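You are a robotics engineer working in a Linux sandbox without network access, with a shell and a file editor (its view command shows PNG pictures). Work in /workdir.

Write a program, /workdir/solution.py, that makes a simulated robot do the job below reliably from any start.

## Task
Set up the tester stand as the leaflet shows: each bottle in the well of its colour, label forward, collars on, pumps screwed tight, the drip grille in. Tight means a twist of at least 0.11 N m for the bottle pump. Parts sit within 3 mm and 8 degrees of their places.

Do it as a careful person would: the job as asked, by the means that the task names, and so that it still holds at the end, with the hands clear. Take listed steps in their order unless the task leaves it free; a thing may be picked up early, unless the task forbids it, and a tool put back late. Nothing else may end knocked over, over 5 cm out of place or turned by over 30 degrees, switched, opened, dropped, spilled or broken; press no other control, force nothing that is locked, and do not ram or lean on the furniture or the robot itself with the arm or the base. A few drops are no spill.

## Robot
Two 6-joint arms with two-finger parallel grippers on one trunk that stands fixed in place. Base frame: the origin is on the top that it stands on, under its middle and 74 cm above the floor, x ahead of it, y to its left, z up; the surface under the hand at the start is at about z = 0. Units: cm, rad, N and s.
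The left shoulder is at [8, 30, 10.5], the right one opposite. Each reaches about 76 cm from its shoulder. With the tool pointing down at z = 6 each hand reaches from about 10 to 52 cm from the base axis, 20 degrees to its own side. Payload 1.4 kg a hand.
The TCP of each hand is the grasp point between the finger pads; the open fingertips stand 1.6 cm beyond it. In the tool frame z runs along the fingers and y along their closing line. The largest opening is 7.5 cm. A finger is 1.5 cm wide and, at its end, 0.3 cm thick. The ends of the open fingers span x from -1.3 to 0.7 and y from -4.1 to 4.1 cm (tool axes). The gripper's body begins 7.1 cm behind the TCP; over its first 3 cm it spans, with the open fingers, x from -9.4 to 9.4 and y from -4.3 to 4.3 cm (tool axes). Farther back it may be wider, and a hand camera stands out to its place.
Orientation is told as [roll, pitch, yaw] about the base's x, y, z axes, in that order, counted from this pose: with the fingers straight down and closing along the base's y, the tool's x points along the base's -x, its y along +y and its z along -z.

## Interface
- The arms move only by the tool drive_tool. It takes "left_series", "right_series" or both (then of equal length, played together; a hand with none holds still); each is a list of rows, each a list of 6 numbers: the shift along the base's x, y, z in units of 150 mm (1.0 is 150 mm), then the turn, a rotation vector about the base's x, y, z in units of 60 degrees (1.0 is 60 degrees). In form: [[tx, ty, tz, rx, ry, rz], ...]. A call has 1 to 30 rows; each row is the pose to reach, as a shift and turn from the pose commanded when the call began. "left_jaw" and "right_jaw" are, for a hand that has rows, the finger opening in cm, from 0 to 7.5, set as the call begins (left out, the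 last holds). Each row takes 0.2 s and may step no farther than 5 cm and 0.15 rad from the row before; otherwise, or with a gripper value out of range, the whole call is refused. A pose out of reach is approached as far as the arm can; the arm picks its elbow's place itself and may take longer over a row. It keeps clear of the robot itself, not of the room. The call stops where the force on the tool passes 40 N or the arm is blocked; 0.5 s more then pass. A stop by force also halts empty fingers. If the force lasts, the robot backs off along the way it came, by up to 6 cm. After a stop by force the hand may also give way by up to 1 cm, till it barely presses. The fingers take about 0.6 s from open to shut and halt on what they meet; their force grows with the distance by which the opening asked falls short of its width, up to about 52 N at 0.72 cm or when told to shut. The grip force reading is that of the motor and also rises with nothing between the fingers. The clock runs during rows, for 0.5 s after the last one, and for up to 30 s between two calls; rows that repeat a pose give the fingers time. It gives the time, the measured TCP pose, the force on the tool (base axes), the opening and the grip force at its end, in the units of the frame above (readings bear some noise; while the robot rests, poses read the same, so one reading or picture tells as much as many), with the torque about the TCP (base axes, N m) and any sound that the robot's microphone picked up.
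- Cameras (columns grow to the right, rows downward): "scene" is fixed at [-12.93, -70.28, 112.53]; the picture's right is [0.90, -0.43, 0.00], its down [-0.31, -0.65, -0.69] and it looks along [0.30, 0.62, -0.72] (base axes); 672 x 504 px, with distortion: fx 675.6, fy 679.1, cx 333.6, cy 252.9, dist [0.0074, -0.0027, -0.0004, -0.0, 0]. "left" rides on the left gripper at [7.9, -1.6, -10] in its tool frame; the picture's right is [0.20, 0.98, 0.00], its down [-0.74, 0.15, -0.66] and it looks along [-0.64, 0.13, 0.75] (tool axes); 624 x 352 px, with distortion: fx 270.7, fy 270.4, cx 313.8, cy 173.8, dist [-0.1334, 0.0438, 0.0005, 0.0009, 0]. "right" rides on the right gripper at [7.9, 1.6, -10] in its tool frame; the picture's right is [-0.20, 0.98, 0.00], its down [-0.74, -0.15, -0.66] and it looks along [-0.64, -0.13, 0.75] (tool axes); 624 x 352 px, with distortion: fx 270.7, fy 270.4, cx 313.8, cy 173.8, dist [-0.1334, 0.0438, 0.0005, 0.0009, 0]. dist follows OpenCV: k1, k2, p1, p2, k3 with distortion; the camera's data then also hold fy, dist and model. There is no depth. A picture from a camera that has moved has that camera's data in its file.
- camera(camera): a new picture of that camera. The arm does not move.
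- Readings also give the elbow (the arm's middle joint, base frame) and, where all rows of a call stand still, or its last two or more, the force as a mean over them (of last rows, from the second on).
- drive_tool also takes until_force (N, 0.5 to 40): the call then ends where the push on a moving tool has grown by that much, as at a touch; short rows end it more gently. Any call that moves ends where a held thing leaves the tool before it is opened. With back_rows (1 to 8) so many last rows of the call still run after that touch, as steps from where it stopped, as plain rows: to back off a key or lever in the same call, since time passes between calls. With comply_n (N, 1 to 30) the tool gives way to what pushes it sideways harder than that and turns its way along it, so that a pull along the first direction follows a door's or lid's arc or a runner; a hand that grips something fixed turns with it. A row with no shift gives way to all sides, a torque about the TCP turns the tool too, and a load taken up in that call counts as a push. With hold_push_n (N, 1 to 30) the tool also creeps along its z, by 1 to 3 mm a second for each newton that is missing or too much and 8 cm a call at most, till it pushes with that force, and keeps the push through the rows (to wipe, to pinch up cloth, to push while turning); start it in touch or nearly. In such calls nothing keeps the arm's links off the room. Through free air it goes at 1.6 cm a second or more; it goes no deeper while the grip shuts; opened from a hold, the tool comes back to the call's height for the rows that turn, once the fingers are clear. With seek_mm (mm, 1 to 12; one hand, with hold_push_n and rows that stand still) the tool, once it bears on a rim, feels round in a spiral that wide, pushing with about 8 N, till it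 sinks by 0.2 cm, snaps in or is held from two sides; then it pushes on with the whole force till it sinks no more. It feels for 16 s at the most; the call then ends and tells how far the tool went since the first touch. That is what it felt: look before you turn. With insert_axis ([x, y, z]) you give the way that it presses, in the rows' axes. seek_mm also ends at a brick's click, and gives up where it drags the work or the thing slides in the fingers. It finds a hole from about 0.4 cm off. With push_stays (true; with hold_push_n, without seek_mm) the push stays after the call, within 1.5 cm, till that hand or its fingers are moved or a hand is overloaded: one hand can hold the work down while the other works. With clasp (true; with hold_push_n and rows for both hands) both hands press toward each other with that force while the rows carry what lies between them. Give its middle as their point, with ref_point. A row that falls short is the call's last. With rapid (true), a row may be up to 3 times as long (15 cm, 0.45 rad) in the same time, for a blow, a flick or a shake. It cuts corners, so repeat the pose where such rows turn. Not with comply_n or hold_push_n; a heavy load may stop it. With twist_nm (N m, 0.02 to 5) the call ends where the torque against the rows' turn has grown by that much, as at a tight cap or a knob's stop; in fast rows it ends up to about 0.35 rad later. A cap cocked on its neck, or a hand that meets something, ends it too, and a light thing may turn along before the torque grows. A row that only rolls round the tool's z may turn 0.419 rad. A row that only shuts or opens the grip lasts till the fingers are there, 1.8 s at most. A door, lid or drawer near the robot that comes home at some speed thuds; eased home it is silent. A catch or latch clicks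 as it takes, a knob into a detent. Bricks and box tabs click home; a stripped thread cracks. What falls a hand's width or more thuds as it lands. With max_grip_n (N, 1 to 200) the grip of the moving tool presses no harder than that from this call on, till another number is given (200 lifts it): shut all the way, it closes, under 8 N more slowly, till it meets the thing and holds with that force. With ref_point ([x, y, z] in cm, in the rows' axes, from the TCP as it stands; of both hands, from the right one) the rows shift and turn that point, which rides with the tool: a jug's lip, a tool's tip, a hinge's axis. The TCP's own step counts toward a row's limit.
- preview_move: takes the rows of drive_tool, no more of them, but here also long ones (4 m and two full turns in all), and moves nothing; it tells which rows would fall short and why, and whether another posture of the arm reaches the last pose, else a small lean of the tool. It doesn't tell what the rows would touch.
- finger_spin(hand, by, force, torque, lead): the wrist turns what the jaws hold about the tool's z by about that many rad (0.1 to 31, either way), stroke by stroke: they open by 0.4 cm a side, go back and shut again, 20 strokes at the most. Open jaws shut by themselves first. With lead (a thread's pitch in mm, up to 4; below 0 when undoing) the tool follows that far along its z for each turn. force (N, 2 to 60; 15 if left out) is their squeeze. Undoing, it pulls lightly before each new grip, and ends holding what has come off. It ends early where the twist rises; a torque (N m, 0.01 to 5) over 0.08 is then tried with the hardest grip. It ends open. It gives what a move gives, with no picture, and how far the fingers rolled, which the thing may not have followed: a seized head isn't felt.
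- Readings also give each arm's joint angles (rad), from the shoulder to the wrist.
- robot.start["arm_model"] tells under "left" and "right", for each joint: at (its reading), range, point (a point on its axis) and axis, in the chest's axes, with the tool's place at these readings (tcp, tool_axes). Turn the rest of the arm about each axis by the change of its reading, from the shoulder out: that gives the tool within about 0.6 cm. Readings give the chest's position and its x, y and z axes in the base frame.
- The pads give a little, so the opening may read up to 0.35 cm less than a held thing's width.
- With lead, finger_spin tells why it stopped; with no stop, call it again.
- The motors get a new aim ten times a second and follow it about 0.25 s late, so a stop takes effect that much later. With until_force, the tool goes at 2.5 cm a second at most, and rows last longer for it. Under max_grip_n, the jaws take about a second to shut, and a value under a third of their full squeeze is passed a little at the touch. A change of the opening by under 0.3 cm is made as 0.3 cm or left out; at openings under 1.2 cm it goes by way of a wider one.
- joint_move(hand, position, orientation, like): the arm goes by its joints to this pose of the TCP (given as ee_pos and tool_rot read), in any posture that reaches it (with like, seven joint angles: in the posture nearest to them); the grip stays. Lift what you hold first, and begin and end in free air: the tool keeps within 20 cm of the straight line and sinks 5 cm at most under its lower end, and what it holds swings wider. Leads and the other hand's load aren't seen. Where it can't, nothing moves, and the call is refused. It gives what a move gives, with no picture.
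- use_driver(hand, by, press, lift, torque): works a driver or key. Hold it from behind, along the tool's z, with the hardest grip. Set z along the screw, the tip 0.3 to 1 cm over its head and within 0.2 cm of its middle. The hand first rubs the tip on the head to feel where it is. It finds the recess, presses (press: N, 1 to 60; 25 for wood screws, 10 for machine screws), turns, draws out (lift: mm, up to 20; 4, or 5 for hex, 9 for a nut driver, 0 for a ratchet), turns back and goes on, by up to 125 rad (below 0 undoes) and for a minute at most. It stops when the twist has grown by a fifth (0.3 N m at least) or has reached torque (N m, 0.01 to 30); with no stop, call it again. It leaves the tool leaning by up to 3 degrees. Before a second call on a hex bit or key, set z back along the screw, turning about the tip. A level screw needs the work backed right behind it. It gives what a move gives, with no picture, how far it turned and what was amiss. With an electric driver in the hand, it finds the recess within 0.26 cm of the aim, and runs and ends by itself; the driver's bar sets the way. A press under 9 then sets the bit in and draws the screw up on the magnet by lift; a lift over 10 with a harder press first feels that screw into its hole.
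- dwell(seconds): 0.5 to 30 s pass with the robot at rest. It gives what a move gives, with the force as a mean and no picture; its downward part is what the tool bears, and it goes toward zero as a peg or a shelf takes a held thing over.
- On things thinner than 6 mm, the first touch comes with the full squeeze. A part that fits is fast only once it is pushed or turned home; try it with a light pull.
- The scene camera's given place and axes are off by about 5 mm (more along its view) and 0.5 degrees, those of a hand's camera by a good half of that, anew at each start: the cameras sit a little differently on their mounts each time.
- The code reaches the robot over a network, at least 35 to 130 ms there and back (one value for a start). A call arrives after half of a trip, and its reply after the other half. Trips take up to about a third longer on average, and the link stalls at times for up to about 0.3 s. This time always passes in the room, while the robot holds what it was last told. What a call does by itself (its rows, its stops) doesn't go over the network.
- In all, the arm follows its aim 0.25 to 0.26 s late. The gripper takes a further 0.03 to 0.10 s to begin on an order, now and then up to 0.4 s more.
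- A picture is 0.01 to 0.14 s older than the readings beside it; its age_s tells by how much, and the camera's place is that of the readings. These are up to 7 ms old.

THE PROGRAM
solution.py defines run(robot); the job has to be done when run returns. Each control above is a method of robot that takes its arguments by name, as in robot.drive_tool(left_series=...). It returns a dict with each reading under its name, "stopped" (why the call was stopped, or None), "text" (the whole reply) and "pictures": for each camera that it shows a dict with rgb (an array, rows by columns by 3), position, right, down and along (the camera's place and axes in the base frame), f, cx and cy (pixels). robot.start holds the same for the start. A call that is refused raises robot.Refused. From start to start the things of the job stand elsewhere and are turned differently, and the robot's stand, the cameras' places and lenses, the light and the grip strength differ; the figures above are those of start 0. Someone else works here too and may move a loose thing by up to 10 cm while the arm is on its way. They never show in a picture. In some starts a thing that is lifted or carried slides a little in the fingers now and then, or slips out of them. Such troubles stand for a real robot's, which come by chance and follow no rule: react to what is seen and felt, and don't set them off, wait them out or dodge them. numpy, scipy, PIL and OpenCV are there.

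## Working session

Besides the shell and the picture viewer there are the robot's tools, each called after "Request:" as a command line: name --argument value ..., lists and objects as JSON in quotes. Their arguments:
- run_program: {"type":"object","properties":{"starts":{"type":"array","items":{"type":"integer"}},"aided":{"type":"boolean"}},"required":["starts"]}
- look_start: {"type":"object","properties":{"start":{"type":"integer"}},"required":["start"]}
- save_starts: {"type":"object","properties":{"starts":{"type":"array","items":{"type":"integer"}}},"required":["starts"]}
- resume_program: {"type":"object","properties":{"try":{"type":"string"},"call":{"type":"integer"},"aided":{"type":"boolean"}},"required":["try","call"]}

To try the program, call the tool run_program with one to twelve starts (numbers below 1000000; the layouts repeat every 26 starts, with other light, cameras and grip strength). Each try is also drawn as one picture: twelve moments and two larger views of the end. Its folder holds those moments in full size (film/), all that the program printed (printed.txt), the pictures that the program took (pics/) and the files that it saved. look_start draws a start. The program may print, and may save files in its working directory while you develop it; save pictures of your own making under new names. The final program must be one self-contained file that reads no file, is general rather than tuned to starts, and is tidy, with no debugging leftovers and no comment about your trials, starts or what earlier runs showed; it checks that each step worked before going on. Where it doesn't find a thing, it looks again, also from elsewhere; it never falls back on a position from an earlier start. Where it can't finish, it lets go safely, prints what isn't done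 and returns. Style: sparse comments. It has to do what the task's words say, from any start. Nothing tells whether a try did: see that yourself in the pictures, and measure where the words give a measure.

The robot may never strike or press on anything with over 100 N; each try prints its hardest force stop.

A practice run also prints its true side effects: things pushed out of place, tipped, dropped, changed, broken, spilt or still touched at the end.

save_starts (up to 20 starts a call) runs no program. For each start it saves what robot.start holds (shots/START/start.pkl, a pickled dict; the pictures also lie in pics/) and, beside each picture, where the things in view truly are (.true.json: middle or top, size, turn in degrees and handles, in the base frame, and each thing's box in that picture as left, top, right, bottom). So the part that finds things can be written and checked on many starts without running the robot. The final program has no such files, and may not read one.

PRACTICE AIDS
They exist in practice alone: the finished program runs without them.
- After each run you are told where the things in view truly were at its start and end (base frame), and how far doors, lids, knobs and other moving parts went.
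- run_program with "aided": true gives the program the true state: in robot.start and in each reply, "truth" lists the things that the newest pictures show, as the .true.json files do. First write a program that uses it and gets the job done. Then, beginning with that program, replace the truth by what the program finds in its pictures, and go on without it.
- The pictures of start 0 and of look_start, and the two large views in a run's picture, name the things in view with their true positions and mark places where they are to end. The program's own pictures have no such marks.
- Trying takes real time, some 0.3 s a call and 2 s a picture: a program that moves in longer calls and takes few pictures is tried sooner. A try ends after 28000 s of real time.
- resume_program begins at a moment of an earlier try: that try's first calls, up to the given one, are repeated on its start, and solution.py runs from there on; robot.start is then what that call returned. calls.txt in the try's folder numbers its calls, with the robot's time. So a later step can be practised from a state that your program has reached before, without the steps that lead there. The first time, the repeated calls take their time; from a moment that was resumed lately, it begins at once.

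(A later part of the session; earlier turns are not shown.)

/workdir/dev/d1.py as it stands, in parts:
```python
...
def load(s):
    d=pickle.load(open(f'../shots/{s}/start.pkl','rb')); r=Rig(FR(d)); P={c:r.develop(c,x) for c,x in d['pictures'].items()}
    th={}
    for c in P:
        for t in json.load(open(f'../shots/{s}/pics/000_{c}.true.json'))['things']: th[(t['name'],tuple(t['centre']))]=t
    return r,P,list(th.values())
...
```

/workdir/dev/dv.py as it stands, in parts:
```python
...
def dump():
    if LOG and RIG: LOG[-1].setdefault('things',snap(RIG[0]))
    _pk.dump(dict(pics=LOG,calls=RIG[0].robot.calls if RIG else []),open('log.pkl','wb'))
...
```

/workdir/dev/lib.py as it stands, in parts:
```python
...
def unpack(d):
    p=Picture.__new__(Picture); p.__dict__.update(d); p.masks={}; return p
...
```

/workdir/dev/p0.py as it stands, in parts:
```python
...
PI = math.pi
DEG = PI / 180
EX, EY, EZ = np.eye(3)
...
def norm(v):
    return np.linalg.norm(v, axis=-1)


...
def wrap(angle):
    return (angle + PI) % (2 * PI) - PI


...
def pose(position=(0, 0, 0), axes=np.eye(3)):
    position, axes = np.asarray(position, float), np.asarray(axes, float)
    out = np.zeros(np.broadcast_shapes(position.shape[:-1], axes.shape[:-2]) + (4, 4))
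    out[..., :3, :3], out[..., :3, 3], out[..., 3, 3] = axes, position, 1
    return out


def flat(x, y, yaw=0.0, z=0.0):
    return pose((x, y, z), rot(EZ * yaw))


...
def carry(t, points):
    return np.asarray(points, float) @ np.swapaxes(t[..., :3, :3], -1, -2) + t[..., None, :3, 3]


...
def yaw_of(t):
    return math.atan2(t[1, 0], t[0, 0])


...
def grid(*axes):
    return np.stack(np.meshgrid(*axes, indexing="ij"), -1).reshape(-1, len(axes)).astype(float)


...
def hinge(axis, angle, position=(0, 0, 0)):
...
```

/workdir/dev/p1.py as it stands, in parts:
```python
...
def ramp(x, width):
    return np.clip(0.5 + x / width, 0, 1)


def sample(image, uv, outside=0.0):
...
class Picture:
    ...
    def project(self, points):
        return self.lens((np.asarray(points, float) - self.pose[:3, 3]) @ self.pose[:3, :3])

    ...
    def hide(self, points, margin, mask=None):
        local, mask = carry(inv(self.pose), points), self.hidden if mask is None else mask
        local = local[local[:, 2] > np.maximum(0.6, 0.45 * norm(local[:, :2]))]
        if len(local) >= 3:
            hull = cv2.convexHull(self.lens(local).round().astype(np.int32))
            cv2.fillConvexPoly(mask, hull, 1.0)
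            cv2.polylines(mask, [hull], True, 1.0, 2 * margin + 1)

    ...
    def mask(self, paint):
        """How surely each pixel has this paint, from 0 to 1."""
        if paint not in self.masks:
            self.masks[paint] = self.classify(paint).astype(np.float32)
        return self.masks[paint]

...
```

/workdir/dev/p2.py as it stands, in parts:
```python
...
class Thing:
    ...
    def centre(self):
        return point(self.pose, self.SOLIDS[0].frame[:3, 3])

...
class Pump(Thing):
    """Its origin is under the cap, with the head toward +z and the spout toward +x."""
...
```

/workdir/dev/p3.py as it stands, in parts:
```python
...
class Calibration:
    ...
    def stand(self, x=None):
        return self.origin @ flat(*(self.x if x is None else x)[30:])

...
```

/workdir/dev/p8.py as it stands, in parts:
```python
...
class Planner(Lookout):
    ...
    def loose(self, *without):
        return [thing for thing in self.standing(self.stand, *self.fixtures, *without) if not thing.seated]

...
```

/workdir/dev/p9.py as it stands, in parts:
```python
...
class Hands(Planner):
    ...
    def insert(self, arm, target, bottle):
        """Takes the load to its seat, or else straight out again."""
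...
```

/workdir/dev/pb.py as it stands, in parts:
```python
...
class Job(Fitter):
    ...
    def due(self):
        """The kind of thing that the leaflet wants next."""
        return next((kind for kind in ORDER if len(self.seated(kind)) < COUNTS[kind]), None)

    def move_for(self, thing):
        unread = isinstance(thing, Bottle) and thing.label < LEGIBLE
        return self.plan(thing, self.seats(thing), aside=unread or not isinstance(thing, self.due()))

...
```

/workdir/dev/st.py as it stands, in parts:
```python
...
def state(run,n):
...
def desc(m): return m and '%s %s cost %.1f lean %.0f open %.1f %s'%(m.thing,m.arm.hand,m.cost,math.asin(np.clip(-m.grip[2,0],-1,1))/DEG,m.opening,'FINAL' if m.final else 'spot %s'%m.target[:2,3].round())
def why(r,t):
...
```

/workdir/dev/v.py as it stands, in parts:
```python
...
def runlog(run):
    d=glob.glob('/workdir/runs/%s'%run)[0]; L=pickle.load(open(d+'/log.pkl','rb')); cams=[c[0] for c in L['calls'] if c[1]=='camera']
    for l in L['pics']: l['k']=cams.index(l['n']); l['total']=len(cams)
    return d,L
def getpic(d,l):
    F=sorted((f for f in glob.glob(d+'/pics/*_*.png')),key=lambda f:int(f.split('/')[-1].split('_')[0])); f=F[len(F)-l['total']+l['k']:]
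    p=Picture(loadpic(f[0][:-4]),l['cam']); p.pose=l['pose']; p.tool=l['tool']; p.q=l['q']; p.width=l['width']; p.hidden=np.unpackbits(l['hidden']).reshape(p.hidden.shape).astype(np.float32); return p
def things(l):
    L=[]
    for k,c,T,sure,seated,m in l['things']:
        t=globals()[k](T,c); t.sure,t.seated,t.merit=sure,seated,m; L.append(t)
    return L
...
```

View /tmp/a.png

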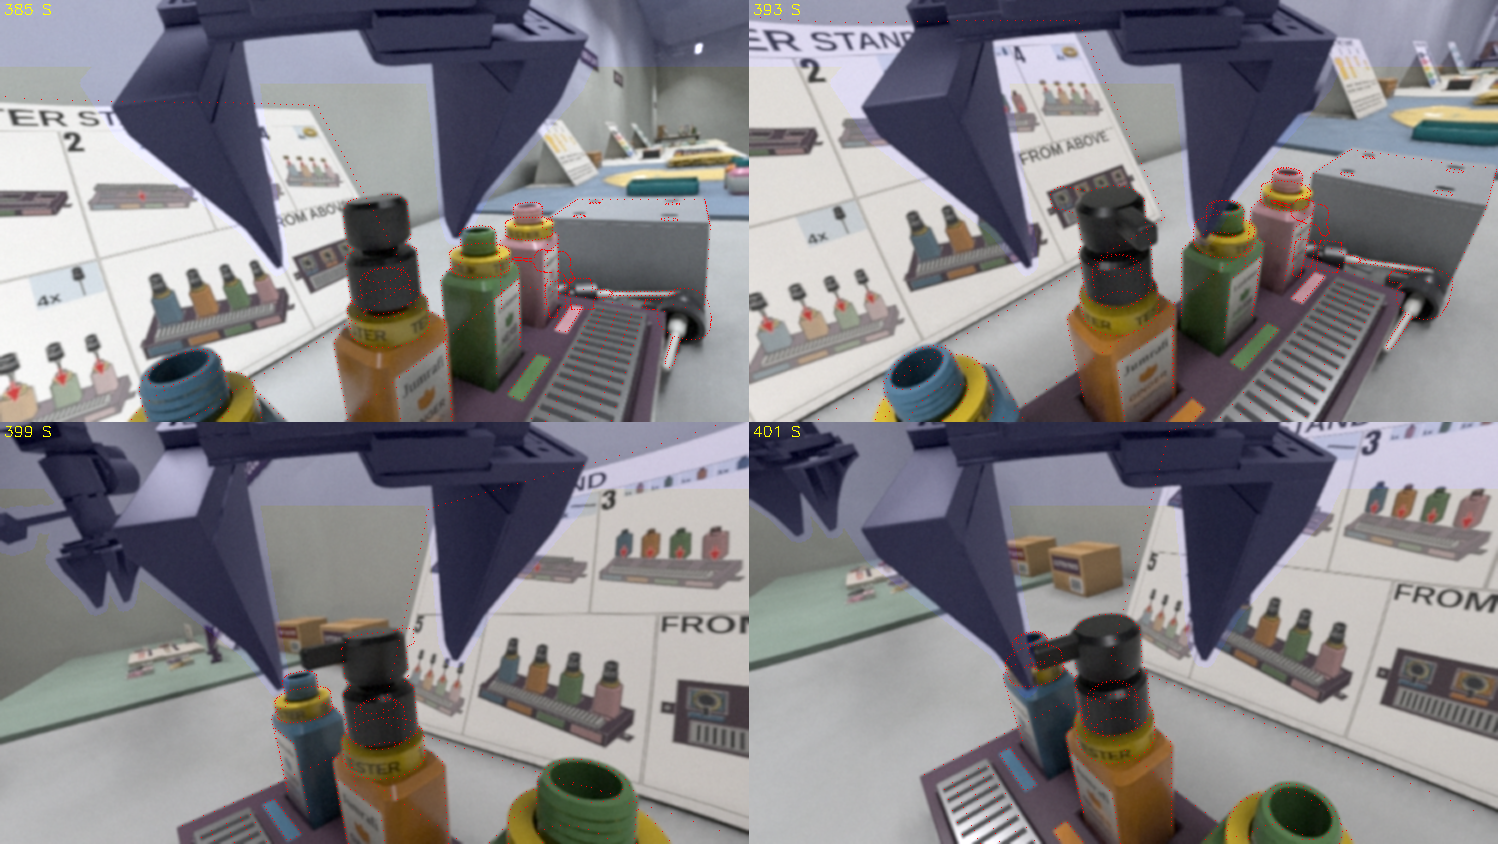

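```bash
cd /workdir/dev; sed -n 1,75p p1.py
```

```text
# ---------------------------------------------------------------- pictures

# hue and its spread in degrees, least saturation, least brightness
PAINTS = {"purple": (44, 17, 0.13, 0.05), "pink": (10, 16, 0.13, 0.4), "orange": (-61, 12, 0.42, 0.3),
          "yellow": (-82, 9, 0.36, 0.35), "green": (-128, 18, 0.26, 0.2), "blue": (150, 18, 0.22, 0.2)}
COLOURS = ("blue", "orange", "green", "pink")


def ramp(x, width):
    return np.clip(0.5 + x / width, 0, 1)


def sample(image, uv, outside=0.0):
    uv = np.asarray(uv, np.float32)
    flat_uv = uv.reshape(-1, 2)
    count = len(flat_uv)
    padded = np.zeros((count // 1024 + 1, 1024, 2), np.float32)
    padded.reshape(-1, 2)[:count] = flat_uv
    out = cv2.remap(image, padded, None, cv2.INTER_LINEAR, borderValue=(outside,) * 3)
    return out.reshape((-1,) + image.shape[2:])[:count].reshape(uv.shape[:-1] + image.shape[2:])


class Picture:
    """A camera picture, balanced so that the table is a grey of brightness 1."""

    def __init__(self, data, camera="scene", cast=None):
        self.raw, self.camera = np.asarray(data["rgb"]), camera
        u, _, v = np.linalg.svd(np.array([data["right"], data["down"], data["along"]], float).T)
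        self.given = pose(data["position"], u @ v)
        self.pose, self.q, self.width, self.tool = self.given, np.zeros(6), 0.0, None
        self.focal = np.array([data["f"], data.get("fy", data["f"])], float)
        self.centre = np.array([data["cx"], data["cy"]], float) - 0.5
        self.dist = np.array(data.get("dist", np.zeros(5)), float)
        self.hidden = np.zeros(self.raw.shape[:2], np.float32)
        self.cast, self.masks = cast, {}

    def lens(self, local):
        depth = np.maximum(local[..., 2], 0.5)
        x, y = np.clip(local[..., 0] / depth, -3, 3), np.clip(local[..., 1] / depth, -3, 3)
        k1, k2, p1, p2, k3 = self.dist
        r = x * x + y * y
        g = 1 + r * (k1 + r * (k2 + r * k3))
        uv = np.stack([x * g + 2 * p1 * x * y + p2 * (r + 2 * x * x),
                       y * g + p1 * (r + 2 * y * y) + 2 * p2 * x * y], -1) * self.focal + self.centre
        return np.where(local[..., 2:] > 0.5, uv, -1e3)

    def project(self, points):
        return self.lens((np.asarray(points, float) - self.pose[:3, 3]) @ self.pose[:3, :3])

    def rays(self, uv):
        (fx, fy), (cx, cy) = self.focal, self.centre
        xy = cv2.undistortPoints(np.asarray(uv, float).reshape(-1, 1, 2),
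                                 np.array([[fx, 0, cx], [0, fy, cy], [0, 0, 1]]), self.dist)[:, 0]
        return unit(np.c_[xy, np.ones(len(xy))] @ self.pose[:3, :3].T)

    def on_level(self, uv, z):
        rays = self.rays(uv)
        return self.pose[:3, 3] + rays * ((z - self.pose[2, 3]) / np.minimum(rays[:, 2], -1e-3))[:, None]

    def scale(self, points):
        """Pixels to a centimetre there."""
        way = points - self.pose[:3, 3]
        return self.focal[0] / norm(way) / np.maximum(unit(way) @ self.pose[:3, 2], 0.6) ** 0.8

    def shows(self, uv):
        return sample(self.hidden, uv, 1.0) < 0.01

    def hide(self, points, margin, mask=None):
        local, mask = carry(inv(self.pose), points), self.hidden if mask is None else mask
        local = local[local[:, 2] > np.maximum(0.6, 0.45 * norm(local[:, :2]))]
        if len(local) >= 3:
            hull = cv2.convexHull(self.lens(local).round().astype(np.int32))
            cv2.fillConvexPoly(mask, hull, 1.0)
```

```bash
cd /workdir/dev; sed -n 75,125p p1.py; sed -n 1,226p p5.py
```

```text
            cv2.fillConvexPoly(mask, hull, 1.0)
            cv2.polylines(mask, [hull], True, 1.0, 2 * margin + 1)

    def hide_balls(self, balls, margin):
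        for ball in balls:
            across = axes_from(ball[:3] - self.pose[:3, 3], EX + 0.3 * EY)
            if angle_between(across[:, 2], self.pose[:3, 2]) < 1.2:
                self.hide(ball[:3] + circle(1.08 * ball[3], 0, 8) @ across.T, margin)

    @cached_property
    def white(self):
        soft = cv2.blur(self.raw, (5, 5)).astype(np.float32)
        uv = self.project(grid(np.arange(8, 56, 1.0), np.arange(-50, 50, 1.0), [0]))
        for pixels in (sample(soft, uv[self.shows(uv)]), soft[::4, ::4].reshape(-1, 3)):
            cast = np.array([1.02, 1.0, 0.94]) if self.cast is None else self.cast
            level = pixels / cast + 1
            grey = pixels[(level.max(1) < 1.17 * level.min(1)) & (pixels[:, 1] > 75)]
            if len(grey) > 100:
                return np.median(grey, 0) if self.cast is None else np.median(grey[:, 1]) * cast
        return 135 * cast

    @cached_property
    def rgb(self):
        return cv2.GaussianBlur((self.raw / self.white).astype(np.float32), (0, 0), 0.6)

    @cached_property
    def light(self):
        return self.rgb.mean(2)

    def tint(self, haze):
        """Hue and saturation; more haze leaves dark pixels less of their colour."""
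        log = np.log(cv2.GaussianBlur(self.rgb, (0, 0), 0.5) + haze)
        a, b = log[..., 0] - log[..., 1], log[..., 2] - log[..., 1]
        return np.arctan2(b, a) / DEG, np.hypot(a, b)

    @cached_property
    def chroma(self):
        return self.tint(0.046)

    def mask(self, paint):
        """How surely each pixel has this paint, from 0 to 1."""
        if paint not in self.masks:
            self.masks[paint] = self.classify(paint).astype(np.float32)
        return self.masks[paint]

    def classify(self, paint):
        hue, saturation = self.tint(0.012) if paint.startswith("any") else self.chroma
        if paint.split()[-1] in PAINTS:
            middle, spread, least, dimmest = PAINTS[paint.split()[-1]]
            off = np.abs((hue - middle + 180) % 360 - 180)
            pure = ramp(spread - off, 8) * ramp(saturation - least, 0.6 * least)


# ---------------------------------------------------------------- spotting things in a picture

AREA = np.array([(-35, -95), (90, 95)])


def fit_thing(thing, picture, starts, spread, reach, covers=None, prior=None):
    """The best fit from several starts; reach is how far off, in cm, the nearest start may be."""
    def fit(start, pixels):
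        return Fit(thing.draw, start, [picture], spread, pixels, start if prior is None else prior, covers)

    def merit(fit):
        return fit.support * math.sqrt(fit.quality) * thing.odds(fit.pose) - 0.5 * fit.strain ** 2

    first = float(np.clip(round(reach * picture.scale(starts[0][:3, 3])), 2, min(24, thing.FINEST)))
    rough = [r for r in (first, round(first / 2), round(first / 4)) if r > 3] + [min(first, 3)]
    best = max((fit(start, rough) for start in starts), key=merit)
    if prior is None and best.quality > 0.25:
        best = max([best] + [fit(other, rough[-3:]) for other in thing.variants(best.pose)], key=merit)
    best = fit(best.pose, (2, 2))
    if isinstance(thing, Grille):
        shift = count_slots(picture, best.pose, covers) or 0
        best.pose = best.pose @ pose(shift * (prior is None or abs(shift) < 3) * EX)
    return best


def blobs(picture, paint, free, z, areas):
    """Patches of a paint whose size would be within areas (square cm) at the height z: their middle pixels."""
    mask = ((picture.mask(paint) > 0.5) & free).astype(np.uint8)
    found = []
    for contour in cv2.findContours(cv2.morphologyEx(mask, cv2.MORPH_CLOSE, np.ones((3, 3))), cv2.RETR_EXTERNAL, cv2.CHAIN_APPROX_SIMPLE)[0]:
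        moments = cv2.moments(cv2.convexHull(contour))
        if moments["m00"] >= 6:
            uv = np.array([moments["m10"], moments["m01"]]) / moments["m00"]
            area = moments["m00"] / picture.scale(picture.on_level(uv, z)[0]) ** 2
            if areas[0] < area < areas[1]:
                found.append((area, uv))
    return [uv for _, uv in sorted(found, key=lambda item: -item[0])]


def guess_stands(picture):
    """The stand's likeliest places, by its purple top and its row of tags."""
    xs, ys, offsets = np.arange(-5, 80, 0.5), np.arange(-70, 70, 0.5), np.arange(-19, 19.1, 0.5)
    uv = picture.project(grid(xs, ys, [Stand.TOP])).reshape(len(xs), len(ys), 2)
    purple, tags = sample(picture.mask("purple"), uv), sample(picture.mask("tag"), uv)
    top = np.where(picture.shows(uv), np.maximum(purple, tags) - 0.4, 0).astype(np.float32)
    found = []
    for yaw in np.arange(-177, 0, 3) * DEG:
        x, y = (grid(offsets, offsets) @ rot(EZ * yaw)[:2, :2]).T.reshape(2, len(offsets), -1)
        inside = (np.abs(x) < Stand.LENGTH) & (np.abs(y) < Stand.DEPTH)
        tag = inside & (np.abs(x % 8.2 - 4.1) < 2.3) & (np.abs(y - Stand.TAGS[0, 1]) < 0.5)
        score = cv2.filter2D(top, -1, 1.0 * inside) + cv2.filter2D(tags, -1, 6.0 * tag - 0.7 * inside)
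        i, j = np.unravel_index(score.argmax(), score.shape)
        found.append((score[i, j], flat(xs[i], ys[j], yaw)))
    return [place for _, place in sorted(found, key=lambda item: -item[0])[:3]]


def guess_bottles(picture, free, colour, floors):
    """Patches of the colour, each as a bottle that stands and as one that lies or leans."""
    turn, slope, level = grid(np.arange(24) * PI / 12, np.array([-15, 0, 15, 35, 55]) * DEG, [0, Stand.TOP]).T
    axes = rot(np.outer(turn, EZ)) @ rot(np.outer(PI / 2 - slope, EX))
    inner = np.r_[grid([-1.6, 1.6], [-1.2, 1.2], [0.4, 2, 5, 8.3]), grid([0], [0], [9.5, 10.2, 11, 11])]
    paint = cv2.morphologyEx(picture.mask("any " + colour), cv2.MORPH_CLOSE, np.ones((5, 5)))
    for uv in blobs(picture, colour, free, 5.5, (4, 90)):
        yield [flat(*picture.on_level(uv, z)[0, :2], yaw) for z in (5, 3, 7.5) for yaw in np.arange(3) * PI / 3], Bottle.SPREAD
        middles = picture.on_level(np.tile(uv, (len(turn), 1)), 2 + 4 * np.abs(np.sin(slope)) + level)
        places = pose(middles, axes) @ pose(-4.8 * EZ)
        scores = sample(paint, picture.project(carry(places, inner))).mean(1) - 0.15 * np.abs(slope) - 0.02 * level
        yield [places[k] @ flat(0, 0, yaw) for k in np.argsort(-scores)[:7] for yaw in (0, PI / 2)], (2, 2, 1.2, 0.2, 0.2, 0.2)


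def guess_collars(picture, free, colour, floors):
    for uv in blobs(picture, "yellow", free, 0.5, (0.6, 30)):
        yield [pose(spot + shift - 0.6 * EZ) for spot in floors(picture, uv, 0.6)
               for shift in np.r_[[0 * EX], circle(1.3, 0, 4)]], Collar.SPREAD


def pump_attitudes(turns, slopes, rolls):
    """A pump's axes when its tube points that way and rises by slope, its spout rolled from straight down."""
    turn, slope, roll = grid(turns, slopes, rolls).T
    return rot(np.outer(turn, EZ)) @ rot(np.outer(-PI / 2 - slope, EY)) @ rot(np.outer(roll + PI, EZ))


def from_above(picture, step, z):
    """A grid over the table, and its pixels."""
    xs, ys = (np.arange(*ends, step) for ends in AREA.T)
    return xs, ys, picture.project(grid(xs, ys, [z])).reshape(len(xs), len(ys), 2)


def guess_pumps(picture, free, colour, floors):
    """Black lumps of a pump head's size, each with the attitudes that best explain a white tube."""
    xs, ys, uv = from_above(picture, 0.4, 1.6)
    black = sample(cv2.morphologyEx(picture.mask("black"), cv2.MORPH_CLOSE, np.ones((3, 3))) * free, uv)
    lumps = cv2.GaussianBlur(black, (0, 0), 2.4) - 0.9 * cv2.GaussianBlur(black, (0, 0), 7)
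    i, j = np.nonzero((lumps >= cv2.dilate(lumps, np.ones((7, 7)))) & (lumps > 0.2))
    slopes = np.array([3.5, -22, -10, 18, 33]) * DEG
    axes = pump_attitudes(np.arange(72) * 5 * DEG, slopes, [0])
    level, tube = np.arange(len(axes)) % len(slopes) == 0, np.outer(np.linspace(2.6, 8.8, 12), -EZ)
    white = cv2.dilate(picture.mask("white"), np.ones((3, 3))) * free
    for k in np.argsort(-lumps[i, j])[:14]:
        starts = []
        for middle in floors(picture, uv[i[k], j[k]], 1.6):
            across = axes_from(middle - picture.pose[:3, 3], EX + 0.3 * EY)
            middles = middle + np.r_[[0 * EX], circle(0.5, 0, 6), circle(1, 0, 8)] @ across.T
            scores = sample(white, picture.project(carry(pose(middles[:, None], axes), tube))).mean(-1)
            scores -= 0.12 * norm(middles - middle)[:, None]
            if scores.max() > 0.2 or lumps[i[k], j[k]] > 0.4:
                best = [np.unravel_index((scores - 9 * skip).argmax(), scores.shape) for skip in (~level, level)]
                starts += [pose(middles[m], axes[n]) @ flat(0, 0, roll, -2.0) for m, n in best for roll in (-1.35, 1.35)]
        if starts:
            yield starts, Pump.SPREAD


def slot_contrast(picture, places, slots, rows):
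    """For each place, slot and group of rows, how much darker the slot is than the bars beside it; nan out of view."""
    uv = picture.project(carry(places, grid(np.r_[slots - 0.5, slots[-1] + 0.5, slots], np.ravel(rows), [Grille.TOP])))
    shade = np.where(picture.shows(uv), sample(picture.mask("shade"), uv), np.nan)
    bars, gaps = np.split(shade.reshape(len(places), -1, *np.shape(rows)).mean(3), [len(slots) + 1], 1)
    return gaps - np.maximum(bars[:, 1:], bars[:, :-1])


def best_run(gains, reach):
    """The row of gains, and the shift along it, at which a grille's slots gain most."""
    sums = np.lib.stride_tricks.sliding_window_view(np.nan_to_num(gains), len(Grille.SLOTS), axis=1).sum(2)
    row, shift = np.unravel_index((sums - 0.003 * np.abs(np.arange(-reach, reach + 1))).argmax(), sums.shape)
    return row, shift - reach


def strip_contrast(picture, place, slots):
    """For each slot, how much the bars on both sides of it differ in tone from the ground beside the grille."""
    bars = np.r_[slots - 0.5, slots[-1] + 0.5]
    uv = picture.project(carry(place, grid(bars, np.r_[-3.4:-2.7:0.3, -0.8:0.9:0.8, 2.8:3.5:0.3], [Grille.TOP])))
    tones = np.where(picture.shows(uv)[:, None], np.log(sample(picture.rgb, uv) + 0.05), np.nan).reshape(len(bars), 3, 3, 3).mean(2)
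    apart = np.fmin(norm(tones[:, 1] - tones[:, 0]), norm(tones[:, 1] - tones[:, 2]))
    return np.minimum(apart[1:], apart[:-1])


def count_slots(picture, place, covers):
    """How many slots farther on the grille truly lies, or None where neither of its ends is plain to see."""
    slots, eye = np.arange(-36.0, 37), point(inv(place), picture.pose[:3, 3])
    contrast, apart = slot_contrast(picture, place[None], slots, [np.linspace(-1, 1, 7)])[0, :, 0], strip_contrast(picture, place, slots)
    covered = covers.block(picture.pose[:3, 3], carry(place, grid(slots, [0], [Grille.TOP])))
    contrast[covered] = apart[covered] = np.nan
    shares = np.clip(contrast / ndimage.maximum_filter1d(np.maximum(np.nan_to_num(contrast), 0.08), 5), 0, 1)
    beyond = (slots * (slots - eye[0]) > 0) * np.nan_to_num(apart)
    shares = np.maximum(shares, np.where(np.abs(slots) < 17, beyond / np.maximum(ndimage.maximum_filter1d(beyond, 5), 0.7), 0))
    shift = best_run(np.minimum(shares[None, 3:-3], 0.7) - 0.35, 20)[1]
    for side in (-1, 1):
        last = 36 + shift + 13 * side
        inner, outer = last - side * np.arange(3), last + side * np.arange(1, 3)
        pitch = norm(np.diff(picture.project(carry(place, grid(slots[last] + (-0.5, 0.5), [0], [Grille.TOP]))), axis=0))
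        striped = contrast[inner].min() > 0.13 and contrast[outer].max() < 0.25 * contrast[inner].min() and not beyond[outer].min() > 0.5
        toned = beyond[inner].min() > 0.4 and apart[outer].max() < 0.4 * beyond[inner].min() and contrast[outer].max() < 0.08
        if (striped and pitch > 3.8) or (toned and pitch > 2.8):
            return shift
    return None


def align_grille(picture, place, sideways=0.3, turn=0.025, lengthwise=0, depth=1.2):
    """The place near a guess at which a grille's slots match the picture best."""
    phases, slots = np.arange(-0.4, 0.5, 0.2), np.arange(-13.0 - lengthwise, 14 + lengthwise)

    def best(steps, rows):
        places = place @ pose(steps[:, :3] + Grille.TOP * EZ, rot(steps[:, 3:])) @ pose(-Grille.TOP * EZ)
        gains = np.sqrt(np.clip(slot_contrast(picture, places, slots, rows), 0, 0.5)).mean(2) - 0.2
        k, shift = best_run(gains - 0.004 * norm(steps * (1, 1, 1, 15, 15, 15))[:, None], lengthwise)
        return places[k] @ pose(shift * EX)

    def in_plane(side, angle):
        return grid(phases, np.arange(-side, side + 0.01, 0.15 + 0.15 * (side > 0.5)), [0], [0], [0], np.linspace(-angle, angle, 7))

    place = best(in_plane(sideways, turn), [[-1.3], [0], [1.3]])
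    toward = unit(point(inv(place), picture.pose[:3, 3]) * (0, 1, 1) - Grille.TOP * EZ)
    along, nearer, pitch = grid(phases, np.arange(-depth, depth + 0.01, 0.15), np.arange(-0.047 * depth, 0.05 * depth, 0.007)).T
    place = best(np.c_[np.outer(along, EX) + np.outer(nearer, toward), np.outer(pitch, np.cross(EX, toward))], [[-0.5, 0.5]])
    return best(in_plane(0.3, 0.025), [[-1.3], [0], [1.3]])


def guess_grilles(picture, free, colour, floors):
    """Stretches that are striped at the pitch of a grille's slots, each as a grille that lies level and as one that may not."""
    offsets, turns = grid(*[np.arange(-11.5, 12) / 4] * 2), np.arange(36) * PI / 36
    waves = (np.exp(2j * PI * offsets @ [np.cos(turns), np.sin(turns)]) * (norm(offsets) < 3)[:, None]).astype(np.complex64)
    found = []
    for level in (0.0, Stand.TOP - 0.3):
        xs, ys, uv = from_above(picture, 0.25, level + Grille.TOP)
        shade, valid = sample(picture.mask("shade"), uv), sample(free.astype(np.float32), uv) > 0.99
        ripple = np.clip(shade - cv2.GaussianBlur(shade, (0, 0), 2), -0.12, 0.12) * cv2.erode(valid.astype(np.uint8), np.ones((5, 5)))
        windows = np.lib.stride_tricks.sliding_window_view(ripple, (24, 24))[::6, ::6]
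        i, j = np.nonzero(valid[12::6, 12::6][:windows.shape[0], :windows.shape[1]])
        strength = np.abs(windows[i, j].reshape(-1, 576) @ waves)
        found += [(strength[k].max(), flat(xs[6 * i[k] + 12], ys[6 * j[k] + 12], turns[strength[k].argmax()], level))
                  for k in (np.argsort(-strength.max(1))[:30] if len(i) else ()) if strength[k].max() > 2.5]
    taken = []
    for _, place in sorted(found, key=lambda item: -item[0]):
        middle = point(place, Grille.TOP * EZ)
        fitting = any(abs(spot[2] - middle[2]) < 1 for spot in floors(picture, picture.project(middle), Grille.TOP))
        if fitting and len(taken) < 3 and all(norm(middle - other) > 14 or middle[2] != other[2] for other in taken):
            taken.append(middle)
            place = align_grille(picture, place, 1.8, 0.1, 15)
            yield [place], Grille.SPREAD
            if len(taken) == 1 and picture.scale(middle) > 7:
                yield [align_grille(picture, place, 0.6, 0.05, 4, 3.3)], (0.4, 0.4, 0.6, 0.15, 0.15, 0.05)


GUESSES = {Bottle: guess_bottles, Collar: guess_collars, Pump: guess_pumps, Grille: guess_grilles}


def label_evidence(picture, bottle, covers):
    """Above 0 where the picture shows the label on the side where it should be, below 0 on the other side."""
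    evidence = 0.0
    for side in (-1, 1):
        marks = carry(bottle.pose, grid(np.linspace(-1.3, 1.3, 5), [1.8 * side], np.linspace(4.2, 7.7, 6)))
        facing = side * bottle.pose[:3, 1] @ unit(picture.pose[:3, 3] - marks.mean(0))
        uv = picture.project(marks)
        top = picture.project(carry(bottle.pose, grid([-1.4, 0, 1.4], [1.6 * side], [8.7])))
        seen = picture.shows(uv) & ~covers.block(picture.pose[:3, 3], marks)
        if facing > 0.2 and seen.mean() > 0.6 and picture.shows(top).any():
            hue = (PAINTS[bottle.colour][0]) * DEG
            angle, saturation = picture.chroma
            tint = (saturation * np.cos(angle * DEG - hue)).astype(np.float32)
            share = np.median(sample(tint, uv[seen])) / max(sample(tint, top[picture.shows(top)]).max(), 0.1)
            evidence += side * np.clip(share - 0.42, -0.3, 0.3) * min(facing, 0.6) * min(picture.scale(marks[0]), 12)
    return evidence
```

```bash
cd /workdir/dev; cat > sp.py <<'E'
from v import *
import re,random
S=[]
for f in sorted(glob.glob('/workdir/runs/020_*/out.txt')+glob.glob('/workdir/runs/019_*/out.txt')):
    run=f.split('/')[-2]; rows=[(int(m[1]),eval(m[2]),float(m[3])) for m in (re.match(r'#(\d+)   turn .*TRUE (\[.*\]) yaw (\S+) tilt 0',l) for l in open(f)) if m]
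    if not rows: continue
    d,L=runlog(run); P={l['n']:l for l in L['pics']}; random.seed(0)
    for n,c,y in random.sample(rows,min(len(rows),22)):
        l=P[n]; th=things(l); pumps=[t for t in th if isinstance(t,Pump)]; t=min(pumps,key=lambda t:norm(t.centre-c-2*EZ))
        if not t.seated: continue
        p=getpic(d,l); p.mask('black'); p.mask('ink'); p.mask('dark'); p.masks={k:v.astype(np.float16) for k,v in p.masks.items()}; p.light; D={k:v for k,v in p.__dict__.items() if k not in('raw','rgb','chroma')}; D['light']=D['light'].astype(np.float16); D['hidden']=D['hidden'].astype(np.uint8)
        S.append((run,n,D,t.pose@flat(0,0,y*DEG-PI/2-yaw_of(t.pose)),[o.pose for o in pumps if o is not t]))
pickle.dump(S,open('/tmp/sp.pkl','wb')); print(len(S))
E
python sp.py; sed -n 125,150p p1.py
```

```text
391
            pure = ramp(spread - off, 8) * ramp(saturation - least, 0.6 * least)
            if paint.startswith("any"):
                return 0.5 * pure + 0.5 * ramp(spread + 6 - off, 12) * ramp(saturation - 0.45 * least - 0.008 / (self.light + 0.01), 0.4 * least)
            return pure * ramp(self.rgb.max(2) - dimmest, 0.5 * dimmest)
        if paint == "tag":
            return np.max([self.mask(c) for c in COLOURS], 0) * ramp(self.light - 0.5, 0.2)
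        if paint == "black":
            return ramp(0.5 - self.light, 0.3) * ramp(0.22 - saturation, 0.14)
        if paint == "ink":
            return np.maximum(-1.5 * np.log(self.light + 0.05) - 0.25, 0) * ramp(0.25 - saturation, 0.14)
        if paint == "dark":
            return ramp(0.6 - self.light, 0.7)
        if paint in ("shade", "shine"):
            return np.log(self.light + 0.05) * (1.5 if paint == "shine" else -1.1)
        if paint in ("white", "pale"):
            size = 9 if self.camera == "scene" else 21
            floor = cv2.morphologyEx(self.light, cv2.MORPH_OPEN, np.ones((size, size)))
            if paint == "pale":
                return ramp(self.light / (floor + 0.01) - 1.1, 0.16) * ramp(self.light - 0.55, 0.3) * ramp(0.16 - saturation, 0.1)
            return ramp(self.light - floor - 0.13, 0.2) * ramp(self.light - 0.9, 0.3) * ramp(0.16 - saturation, 0.1)
        if paint == "grey":
            return ramp(0.8 - self.light, 0.3) * ramp(self.light - 0.35, 0.15) * ramp(0.17 - saturation, 0.1)
        if paint == "table":
            return ramp(0.3 - np.abs(self.light - 1.02), 0.1) * ramp(0.11 - saturation, 0.04)
        raise KeyError(paint)
```

```bash
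cd /workdir/dev; cat > sp2.py <<'E'
from v import *
S=pickle.load(open('/tmp/sp.pkl','rb')); turns=np.arange(-90,90)*2*DEG; R=np.random.default_rng(0)
def scores(p,place,others,paint):
    uv=p.project(carry(place@hinge(2,turns),grid(np.linspace(1.5,2.8,6),[-.3,0,.3],[3.45,4.]))).reshape(-1,2); mask=p.hidden.copy()
    p.hide(carry(place,np.r_[Pump.HEAD,Pump.CAP]),2,mask)
    for o in others: p.hide(carry(o,np.r_[Pump.SPOUT,Pump.HEAD,Pump.CAP]),3,mask)
    return ((sample(paint,uv)-.5)*(sample(mask,uv,1.)<.01)).reshape(len(turns),-1).mean(1)
SC={}
for run,n,D,T,O in S:
    p=unpack(D); p.hidden=p.hidden.astype(np.float32); M={k:v.astype(np.float32) for k,v in D['masks'].items()}; light=D['light'].astype(np.float32)
    sat=M['ink']/np.maximum(-1.5*np.log(light+.05)-.25,1e-3)
    for k,m in dict(black=M['black'],b6=ramp(.6-light,.3)*sat,b7=ramp(.7-light,.3)*sat,b65=ramp(.62-light,.5)*sat).items(): SC.setdefault(k,[]).append(scores(p,T,O,m.astype(np.float32)))
def old(s):
    near=np.abs(turns)<.35
    if s[near].max()<-.05 or (s[near].max()<.5*s.max() and s[90]<-.1): near=np.abs(wrap(turns-turns[s.argmax()]))<.35
    w=np.maximum(s-.6*s[near].max(),0)*near
    return np.angle(w@np.exp(1j*turns)) if s[near].max()>.2 or not near[90] else 0.
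def new(b,fine=.2):
    def f(s):
        k=np.argmax(s-b*np.minimum(np.abs(turns)/.7,1)**2); near=np.abs(wrap(turns-turns[k]))<.35
        w=np.maximum(s-.6*s[near].max(),0)*near
        return np.angle(w@np.exp(1j*turns)) if s[near].max()>fine else turns[k]
    return f
for k in SC:
    for name,f in [('old',old)]+[('b%.2f'%b,new(b)) for b in (.1,.15,.2,.3)]:
        R=np.random.default_rng(0); out=[]
        for sd in (7,None):
            E=[]
            for s in SC[k]:
                for _ in range(6):
                    e=int(round(R.normal(0,sd))) if sd else R.integers(-90,90); E.append(abs(wrap(e*2*DEG+f(np.roll(s,-e))))/DEG)
            E=np.array(E); out.append('>45: %.3f med %.1f p90 %.1f'%((E>45).mean(),np.median(E),np.percentile(E,90)))
        print(k,name,out)
E
python sp2.py
```

```text
black old ['>45: 0.012 med 4.3 p90 20.0', '>45: 0.397 med 24.0 p90 150.0']
black b0.10 ['>45: 0.101 med 2.0 p90 47.9', '>45: 0.217 med 3.3 p90 119.8']
black b0.15 ['>45: 0.080 med 2.0 p90 28.1', '>45: 0.237 med 4.0 p90 126.3']
black b0.20 ['>45: 0.073 med 2.0 p90 26.0', '>45: 0.268 med 5.0 p90 136.0']
black b0.30 ['>45: 0.050 med 2.0 p90 20.0', '>45: 0.339 med 11.0 p90 148.0']
b6 old ['>45: 0.016 med 4.2 p90 22.0', '>45: 0.432 med 30.9 p90 152.0']
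b6 b0.10 ['>45: 0.171 med 2.9 p90 96.0', '>45: 0.312 med 6.8 p90 126.0']
b6 b0.15 ['>45: 0.134 med 2.4 p90 71.5', '>45: 0.330 med 8.0 p90 136.0']
b6 b0.20 ['>45: 0.115 med 2.4 p90 60.0', '>45: 0.347 med 12.0 p90 138.4']
b6 b0.30 ['>45: 0.072 med 2.4 p90 28.0', '>45: 0.402 med 22.0 p90 148.0']
b7 old ['>45: 0.019 med 4.7 p90 22.0', '>45: 0.497 med 44.2 p90 154.0']
b7 b0.10 ['>45: 0.257 med 4.0 p90 108.2', '>45: 0.391 med 14.7 p90 128.2']
b7 b0.15 ['>45: 0.210 med 4.0 p90 102.1', '>45: 0.406 med 20.0 p90 138.0']
b7 b0.20 ['>45: 0.166 med 3.5 p90 95.7', '>45: 0.411 med 22.0 p90 139.5']
b7 b0.30 ['>45: 0.097 med 3.2 p90 41.9', '>45: 0.454 med 32.0 p90 146.0']
b65 old ['>45: 0.013 med 4.2 p90 22.0', '>45: 0.431 med 30.5 p90 152.0']
b65 b0.10 ['>45: 0.147 med 2.4 p90 74.9', '>45: 0.295 med 5.3 p90 125.6']
b65 b0.15 ['>45: 0.122 med 2.4 p90 60.2', '>45: 0.318 med 6.6 p90 135.0']
b65 b0.20 ['>45: 0.096 med 2.3 p90 42.0', '>45: 0.341 med 10.0 p90 138.0']
b65 b0.30 ['>45: 0.058 med 2.3 p90 24.0', '>45: 0.396 med 21.9 p90 148.0']
```

```bash
cd /workdir/dev; awk '/^#29[0-9]/{f=1} f' ../runs/020_start12/out.txt | grep -v "^[a-z]" | cut -c1-150 | head -32; python - <<'E'
from v import *
d,L=runlog('020_start12')
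for c in L['calls']:
    if c[0] in (310,311,312,313,314,315,316,317,357,358,359,360,361): 
        o=c[3]; print(c[0],c[1],c[2],*(o.get(k) for k in ('left_ee_pos','right_ee_pos','left_contact_force','right_contact_force')),[l for l in o['text'].split('\n') if not l.startswith(('left','right','time','chest'))])
E
python v.py 020_start12 1.2 299 307 312 357
```

```text
#290   hover (-0.12 -0.07 -0.01|-0.0 0.1 -0.0) S err (0.02 0.11 -0.02|-0.2 0.1 0.0)
#291   sink 1.6 True (0.01 0.06 1.83|0.2 0.0 0.1) [1.3, 1.3, 0.4]
#293   sink 0.2 True (0.03 -0.01 0.09|0.0 -0.0 -0.1) [2.2, 0.2, 0.9]
#296   SEAT collar True (-0.09 -0.21 0.09|-1.6 0.8 0.7)
#296 PICK collar left cost 6.2 lean 40 open 5.9 FINAL [ 13. -24.  -0.] t 444
#299   doubt collar [ 13. -24.  -0.]
#299 TROUBLE the collar is not seen where it was 
#304 PICK collar left cost 9.8 lean 40 open 5.9 FINAL [ 13. -24.  -0.] t 466
#307   doubt collar [ 13. -24.  -0.]
#307 TROUBLE the collar is not seen where it was 
#307 PICK collar left cost 12.2 lean 40 open 5.9 FINAL [ 13. -25.   1.] t 478
#317 TROUBLE the left hand doesn't get to the collar 
#317 PICK collar left cost 18.5 lean 40 open 5.9 FINAL [ 12. -25.   1.] t 491
#327 TROUBLE the left hand doesn't get to the collar 
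#327 PICK collar left cost 24.3 lean 40 open 5.9 FINAL [ 12. -25.   1.] t 503
#337 TROUBLE the left hand doesn't get to the collar 
#337 PICK collar left cost 27.5 lean 40 open 5.9 FINAL [ 12. -25.   1.] t 515
#347 TROUBLE the left hand doesn't get to the collar 
#347   doubt collar [ 12. -25.   1.]
#351 PICK collar right cost 15.6 lean -30 open 5.9 FINAL [ 13. -24.   0.] t 536
#361 TROUBLE the right fingers were stopped 
#361 PICK collar right cost 19.2 lean -20 open 4.6 FINAL [ 13. -24.   0.] t 548
#363   doubt pump [ 24. -27.   2.]
#363   doubt collar [ 13. -24.   0.]
#363 TROUBLE the collar is not seen where it was 
#369 TROUBLE no collar can be taken 
#369 TROUBLE no collar can be taken 
#369   doubt collar [ 11. -25.   0.]
#371 TROUBLE no collar can be taken 
#371 TROUBLE no collar can be taken 
#371 TROUBLE no collar can be taken 
#371   doubt collar [ 11. -25.   0.]
310 drive_tool {} [15.04, -22.0, 4.07] [24.1, -47.03, 21.03] [-0.7, 2.3, -0.7] [-1.0, 0.9, -1.6] []
311 camera {'camera': 'left'} None None None None ['taken']
312 drive_tool {} [14.3, -22.43, 2.82] [24.1, -47.03, 21.04] [-0.1, 2.2, -0.1] [-0.7, 0.6, -1.2] []
313 drive_tool {} [14.31, -22.48, 2.83] [24.1, -47.03, 21.04] [-0.6, 2.8, -0.8] [-0.5, 0.5, -1.4] []
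314 drive_tool {} [14.29, -22.48, 2.84] [24.1, -47.05, 21.03] [-1.2, 2.4, 0.3] [-0.6, 1.4, -1.1] []
315 drive_tool {} [14.28, -22.49, 2.84] [24.11, -47.05, 21.03] [-0.4, 2.9, 0.0] [-0.7, 1.4, -1.3] []
316 drive_tool {} [14.28, -22.49, 2.84] [24.11, -47.06, 21.03] [-0.7, 3.9, -0.1] [-0.2, 0.7, -1.4] []
317 drive_tool {} [16.77, -21.32, 8.33] [24.11, -47.06, 21.04] [0.0, -0.8, -0.6] [-0.5, 1.5, -0.6] []
357 drive_tool {} [21.65, 47.4, 21.03] [13.24, -23.19, 2.45] [1.7, 1.2, 0.9] [1.4, 5.2, 17.8] []
358 drive_tool {} [21.64, 47.4, 21.02] [13.21, -23.19, 2.42] [1.6, 0.2, 1.5] [1.1, 4.7, 22.0] []
359 drive_tool {} [21.64, 47.4, 21.02] [13.17, -23.03, 2.37] [1.1, 1.0, 2.3] [2.5, 5.4, 26.1] []
360 drive_tool {} [21.63, 47.4, 21.02] [13.07, -23.06, 2.22] [0.2, 1.3, 0.9] [2.4, 4.7, 31.0] []
361 drive_tool {'max_grip_n': 45, 'right_jaw': 0.0} [21.63, 47.41, 21.01] [11.45, -23.22, 2.11] [0.4, 0.3, -0.2] [-1.3, -0.3, 0.0] ['stops so far: 1, the hardest at 40 N', 'stopped in row 1 (right hand): the force on the tool passed its limit at 40 N (the readings are from after the stop); the commanded pose is now the measured one']
```

View /tmp/a.png

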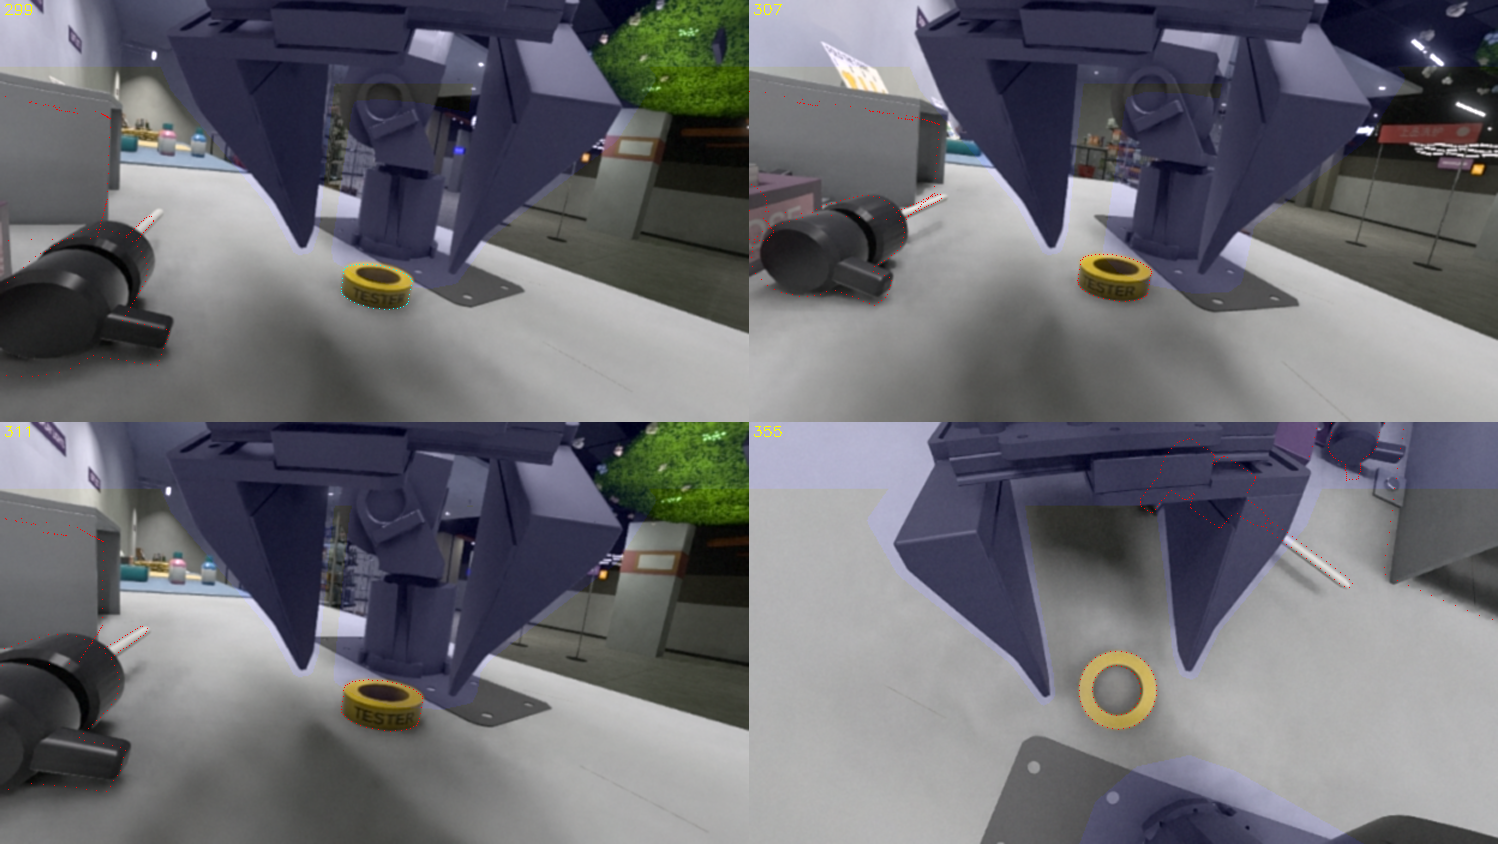

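```bash
cd /workdir/dev; cat > /tmp/q.py <<'E'
import sys; sys.path.insert(0,'/workdir/dev')
from st import *
r,d,L,l=state(sys.argv[1],int(sys.argv[2])); print(r.due().__name__, 'stand',r.stand.pose[:2,3].round(1),yaw_of(r.stand.pose)/DEG)
for t in r.loose():
    if isinstance(t,r.due()):
        print(t,t.centre.round(1),t.sure,'%.1f'%t.merit,'tilt %.0f'%(t.tilt/DEG))
        if t.sure: why(r,t); print('   ->',desc(r.move_for(t)))
E
cp /tmp/q.py q.py; python q.py 020_start16 340; python q.py 020_start5 272; python q.py 020_start13 600;python q.py 020_start3 1085; awk '/^#16[0-9]/{f=1} f' ../runs/020_start5/out.txt | grep -v "^[a-z]" | cut -c1-150 | head -40
```

```text
Bottle stand [39.9 14.1] -134.48187991069892
orange bottle [79.2 14.   4.8] False 2.5 tilt 0
Bottle stand [34.3 12.5] -91.59102036080678
pink bottle [ 20.  -16.5   1.8] True 4.9 tilt 91
pink bottle at [ 29.4 -13.5   1.8] axis [ 0.65  0.76 -0.01] spout [-0.76  0.65  0.  ] 320 grips
  left 12 reachable; 0 free
    lean 45 open 5.7 [-0.95  2.66 -0.86] [(np.float64(-0.94), 'pump'), (np.float64(-0.16), 'rack')]
    lean 54 open 5.7 [-1.06  2.92 -0.9 ] [(np.float64(-0.9), 'pump'), (np.float64(-0.89), 'rack')]
    lean 45 open 7.0 [-0.77  2.53 -1.17] [(np.float64(-1.14), 'pump'), (np.float64(1.13), 'pump')]
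  right 58 reachable; 0 free
    lean -81 open 5.7 [-0.92  1.22 -0.88] [(np.float64(-0.91), 'pump'), (np.float64(0.23), 'rack')]
    lean -72 open 5.7 [-0.93  1.85 -0.9 ] [(np.float64(-0.93), 'pump'), (np.float64(0.41), 'rack')]
    lean -63 open 5.7 [-0.95  2.42 -0.94] [(np.float64(-0.94), 'pump'), (np.float64(0.27), 'rack')]
   -> None
Pump stand [ 42.6 -17.5] -46.09253442800267
pump [ 71.8 -50.9   1.6] True 5.6 tilt 94
pump at [44.4 -2.2  1.6] axis [-0.65 -0.75 -0.07] spout [ 0.74 -0.62 -0.24] 84 grips
  left 0 reachable; 0 free
  right 0 reachable; 0 free
   -> None
pump [55.6 -1.7  1.7] True 3.9 tilt 95
pump at [-2.4 20.3  1.7] axis [ 0.97 -0.21 -0.08] spout [0.22 0.83 0.5 ] 48 grips
  left 0 reachable; 0 free
  right 6 reachable; 0 free
    lean -90 open 4.1 [-0.63  2.73  1.01] [(np.float64(-0.63), 'leaflet'), (np.float64(4.0), 'blue bottle')]
    lean -78 open 4.1 [-0.64  2.73  1.01] [(np.float64(-0.64), 'leaflet'), (np.float64(4.0), 'blue bottle')]
    lean 78 open 4.1 [-0.68  2.54  0.96] [(np.float64(-0.68), 'leaflet'), (np.float64(4.0), 'blue bottle')]
   -> None
Pump stand [28.7 -2.7] -46.19445590958214
pump [ 8.4 37.4  1.7] False 0.2 tilt 81
pump [39.7 -1.3  2.8] False 0.3 tilt 125
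pump [42.8 -7.9  1.4] False 0.9 tilt 88
pump [ 56.3 -22.5   1.2] False 0.5 tilt 114
pump [29.3 -2.9  5.6] False 0.4 tilt 75
pump [ 48.4 -18.3   2. ] False 0.2 tilt 86
pump [ 50.7 -21.4   1.3] False 0.5 tilt 99
pump [ 45.4 -22.    1.6] False 0.4 tilt 92
#162   SEAT blue bottle True (0.15 0.04 -0.05|-0.2 -0.6 -2.0)
#162 TROUBLE no bottle can be taken 
#162 PICK pump right cost 17.0 lean 60 open 2.2 spot [41. 13.] [37. -2.  4.] t 268
#171   held w 0.35 q 0.75 (-0.00 -0.02 -0.18|-2.2 0.6 0.9)
#171 PUT pump right cost 5.3 lean 61 open 2.8 spot [37. 15.] t 283
#176   sink -0.7 True (0.13 -0.27 -0.00|-0.2 -0.0 0.0) [-1.2, -1.6, 6.1]
#180   doubt pump [ 48. -25.   2.]
#180   doubt pump [ 48. -25.   2.]
#180 PICK pink bottle right cost 10.4 lean 45 open 7.0 spot [ -0. -26.] [48.  8.  0.] t 295
#188   held w 4.54 q 0.77 (-0.16 0.02 0.04|0.1 -0.4 -0.2)
#188 PUT pink bottle right cost 4.7 lean 45 open 6.9 spot [ -9. -13.] t 306
#196   sink -0.7 False (-0.65 -0.93 0.45|-2.9 1.5 -0.1) [-0.3, 0.5, 4.8]
#200 PICK pink bottle left cost 6.4 lean 27 open 7.0 FINAL [23. 23.  0.] t 321
#209   load True q 0.84 (0.09 0.66 -3.04|1.3 -0.9 -0.3)
#209 TROUBLE the pink bottle has slid in the fingers 
#209 PUT pink bottle left cost 0.5 lean 26 open 6.9 FINAL t 338
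#210 TROUBLE the left arm was stopped: stopped in row 5 (left hand): the held thing left the tool; the commanded pose is no 
#210   doubt pink bottle [25. 15.  0.]
#216 PICK pink bottle left cost 21.6 lean 80 open 3.3 spot [-42.  -8.] [21. 20.  2.] t 351
#225   held w 2.14 q 0.81 (0.08 -0.10 -0.03|-2.2 -0.1 -0.5)
#225 PUT pink bottle left cost 6.3 lean 80 open 4.5 spot [ 26. -19.] t 363
#231   sink -0.7 False (-0.21 -0.77 0.62|-3.0 0.6 -0.6) [-0.4, 2.3, 4.7]
#235 PICK pink bottle right cost 10.0 lean 27 open 7.0 FINAL [ 14. -13.   0.] t 379
#244   held w 4.54 q 0.86 (-0.01 0.05 0.13|-0.5 0.4 0.1)
#244 PUT pink bottle right cost 0.4 lean 27 open 6.9 FINAL t 397
#245 TROUBLE the right arm was stopped: stopped in row 5 (right hand): the held thing left the tool; the commanded pose is  
#245   doubt pink bottle [ 18. -12.   0.]
#251   doubt pump [ 21. -17.   2.]
#270 TROUBLE no bottle can be taken 
#288 TROUBLE no bottle can be taken 
#288   doubt pink bottle [ 17. -13.   2.]
#305 TROUBLE no bottle can be taken 
#322 TROUBLE no bottle can be taken 
#340 TROUBLE no bottle can be taken 
#340   doubt pink bottle [ 16. -14.   2.]
#356 TROUBLE no bottle can be taken 
#373 TROUBLE no bottle can be taken 
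#391 TROUBLE no bottle can be taken 
#391   doubt pink bottle [ 17. -13.   2.]
#408 TROUBLE no bottle can be taken 
```

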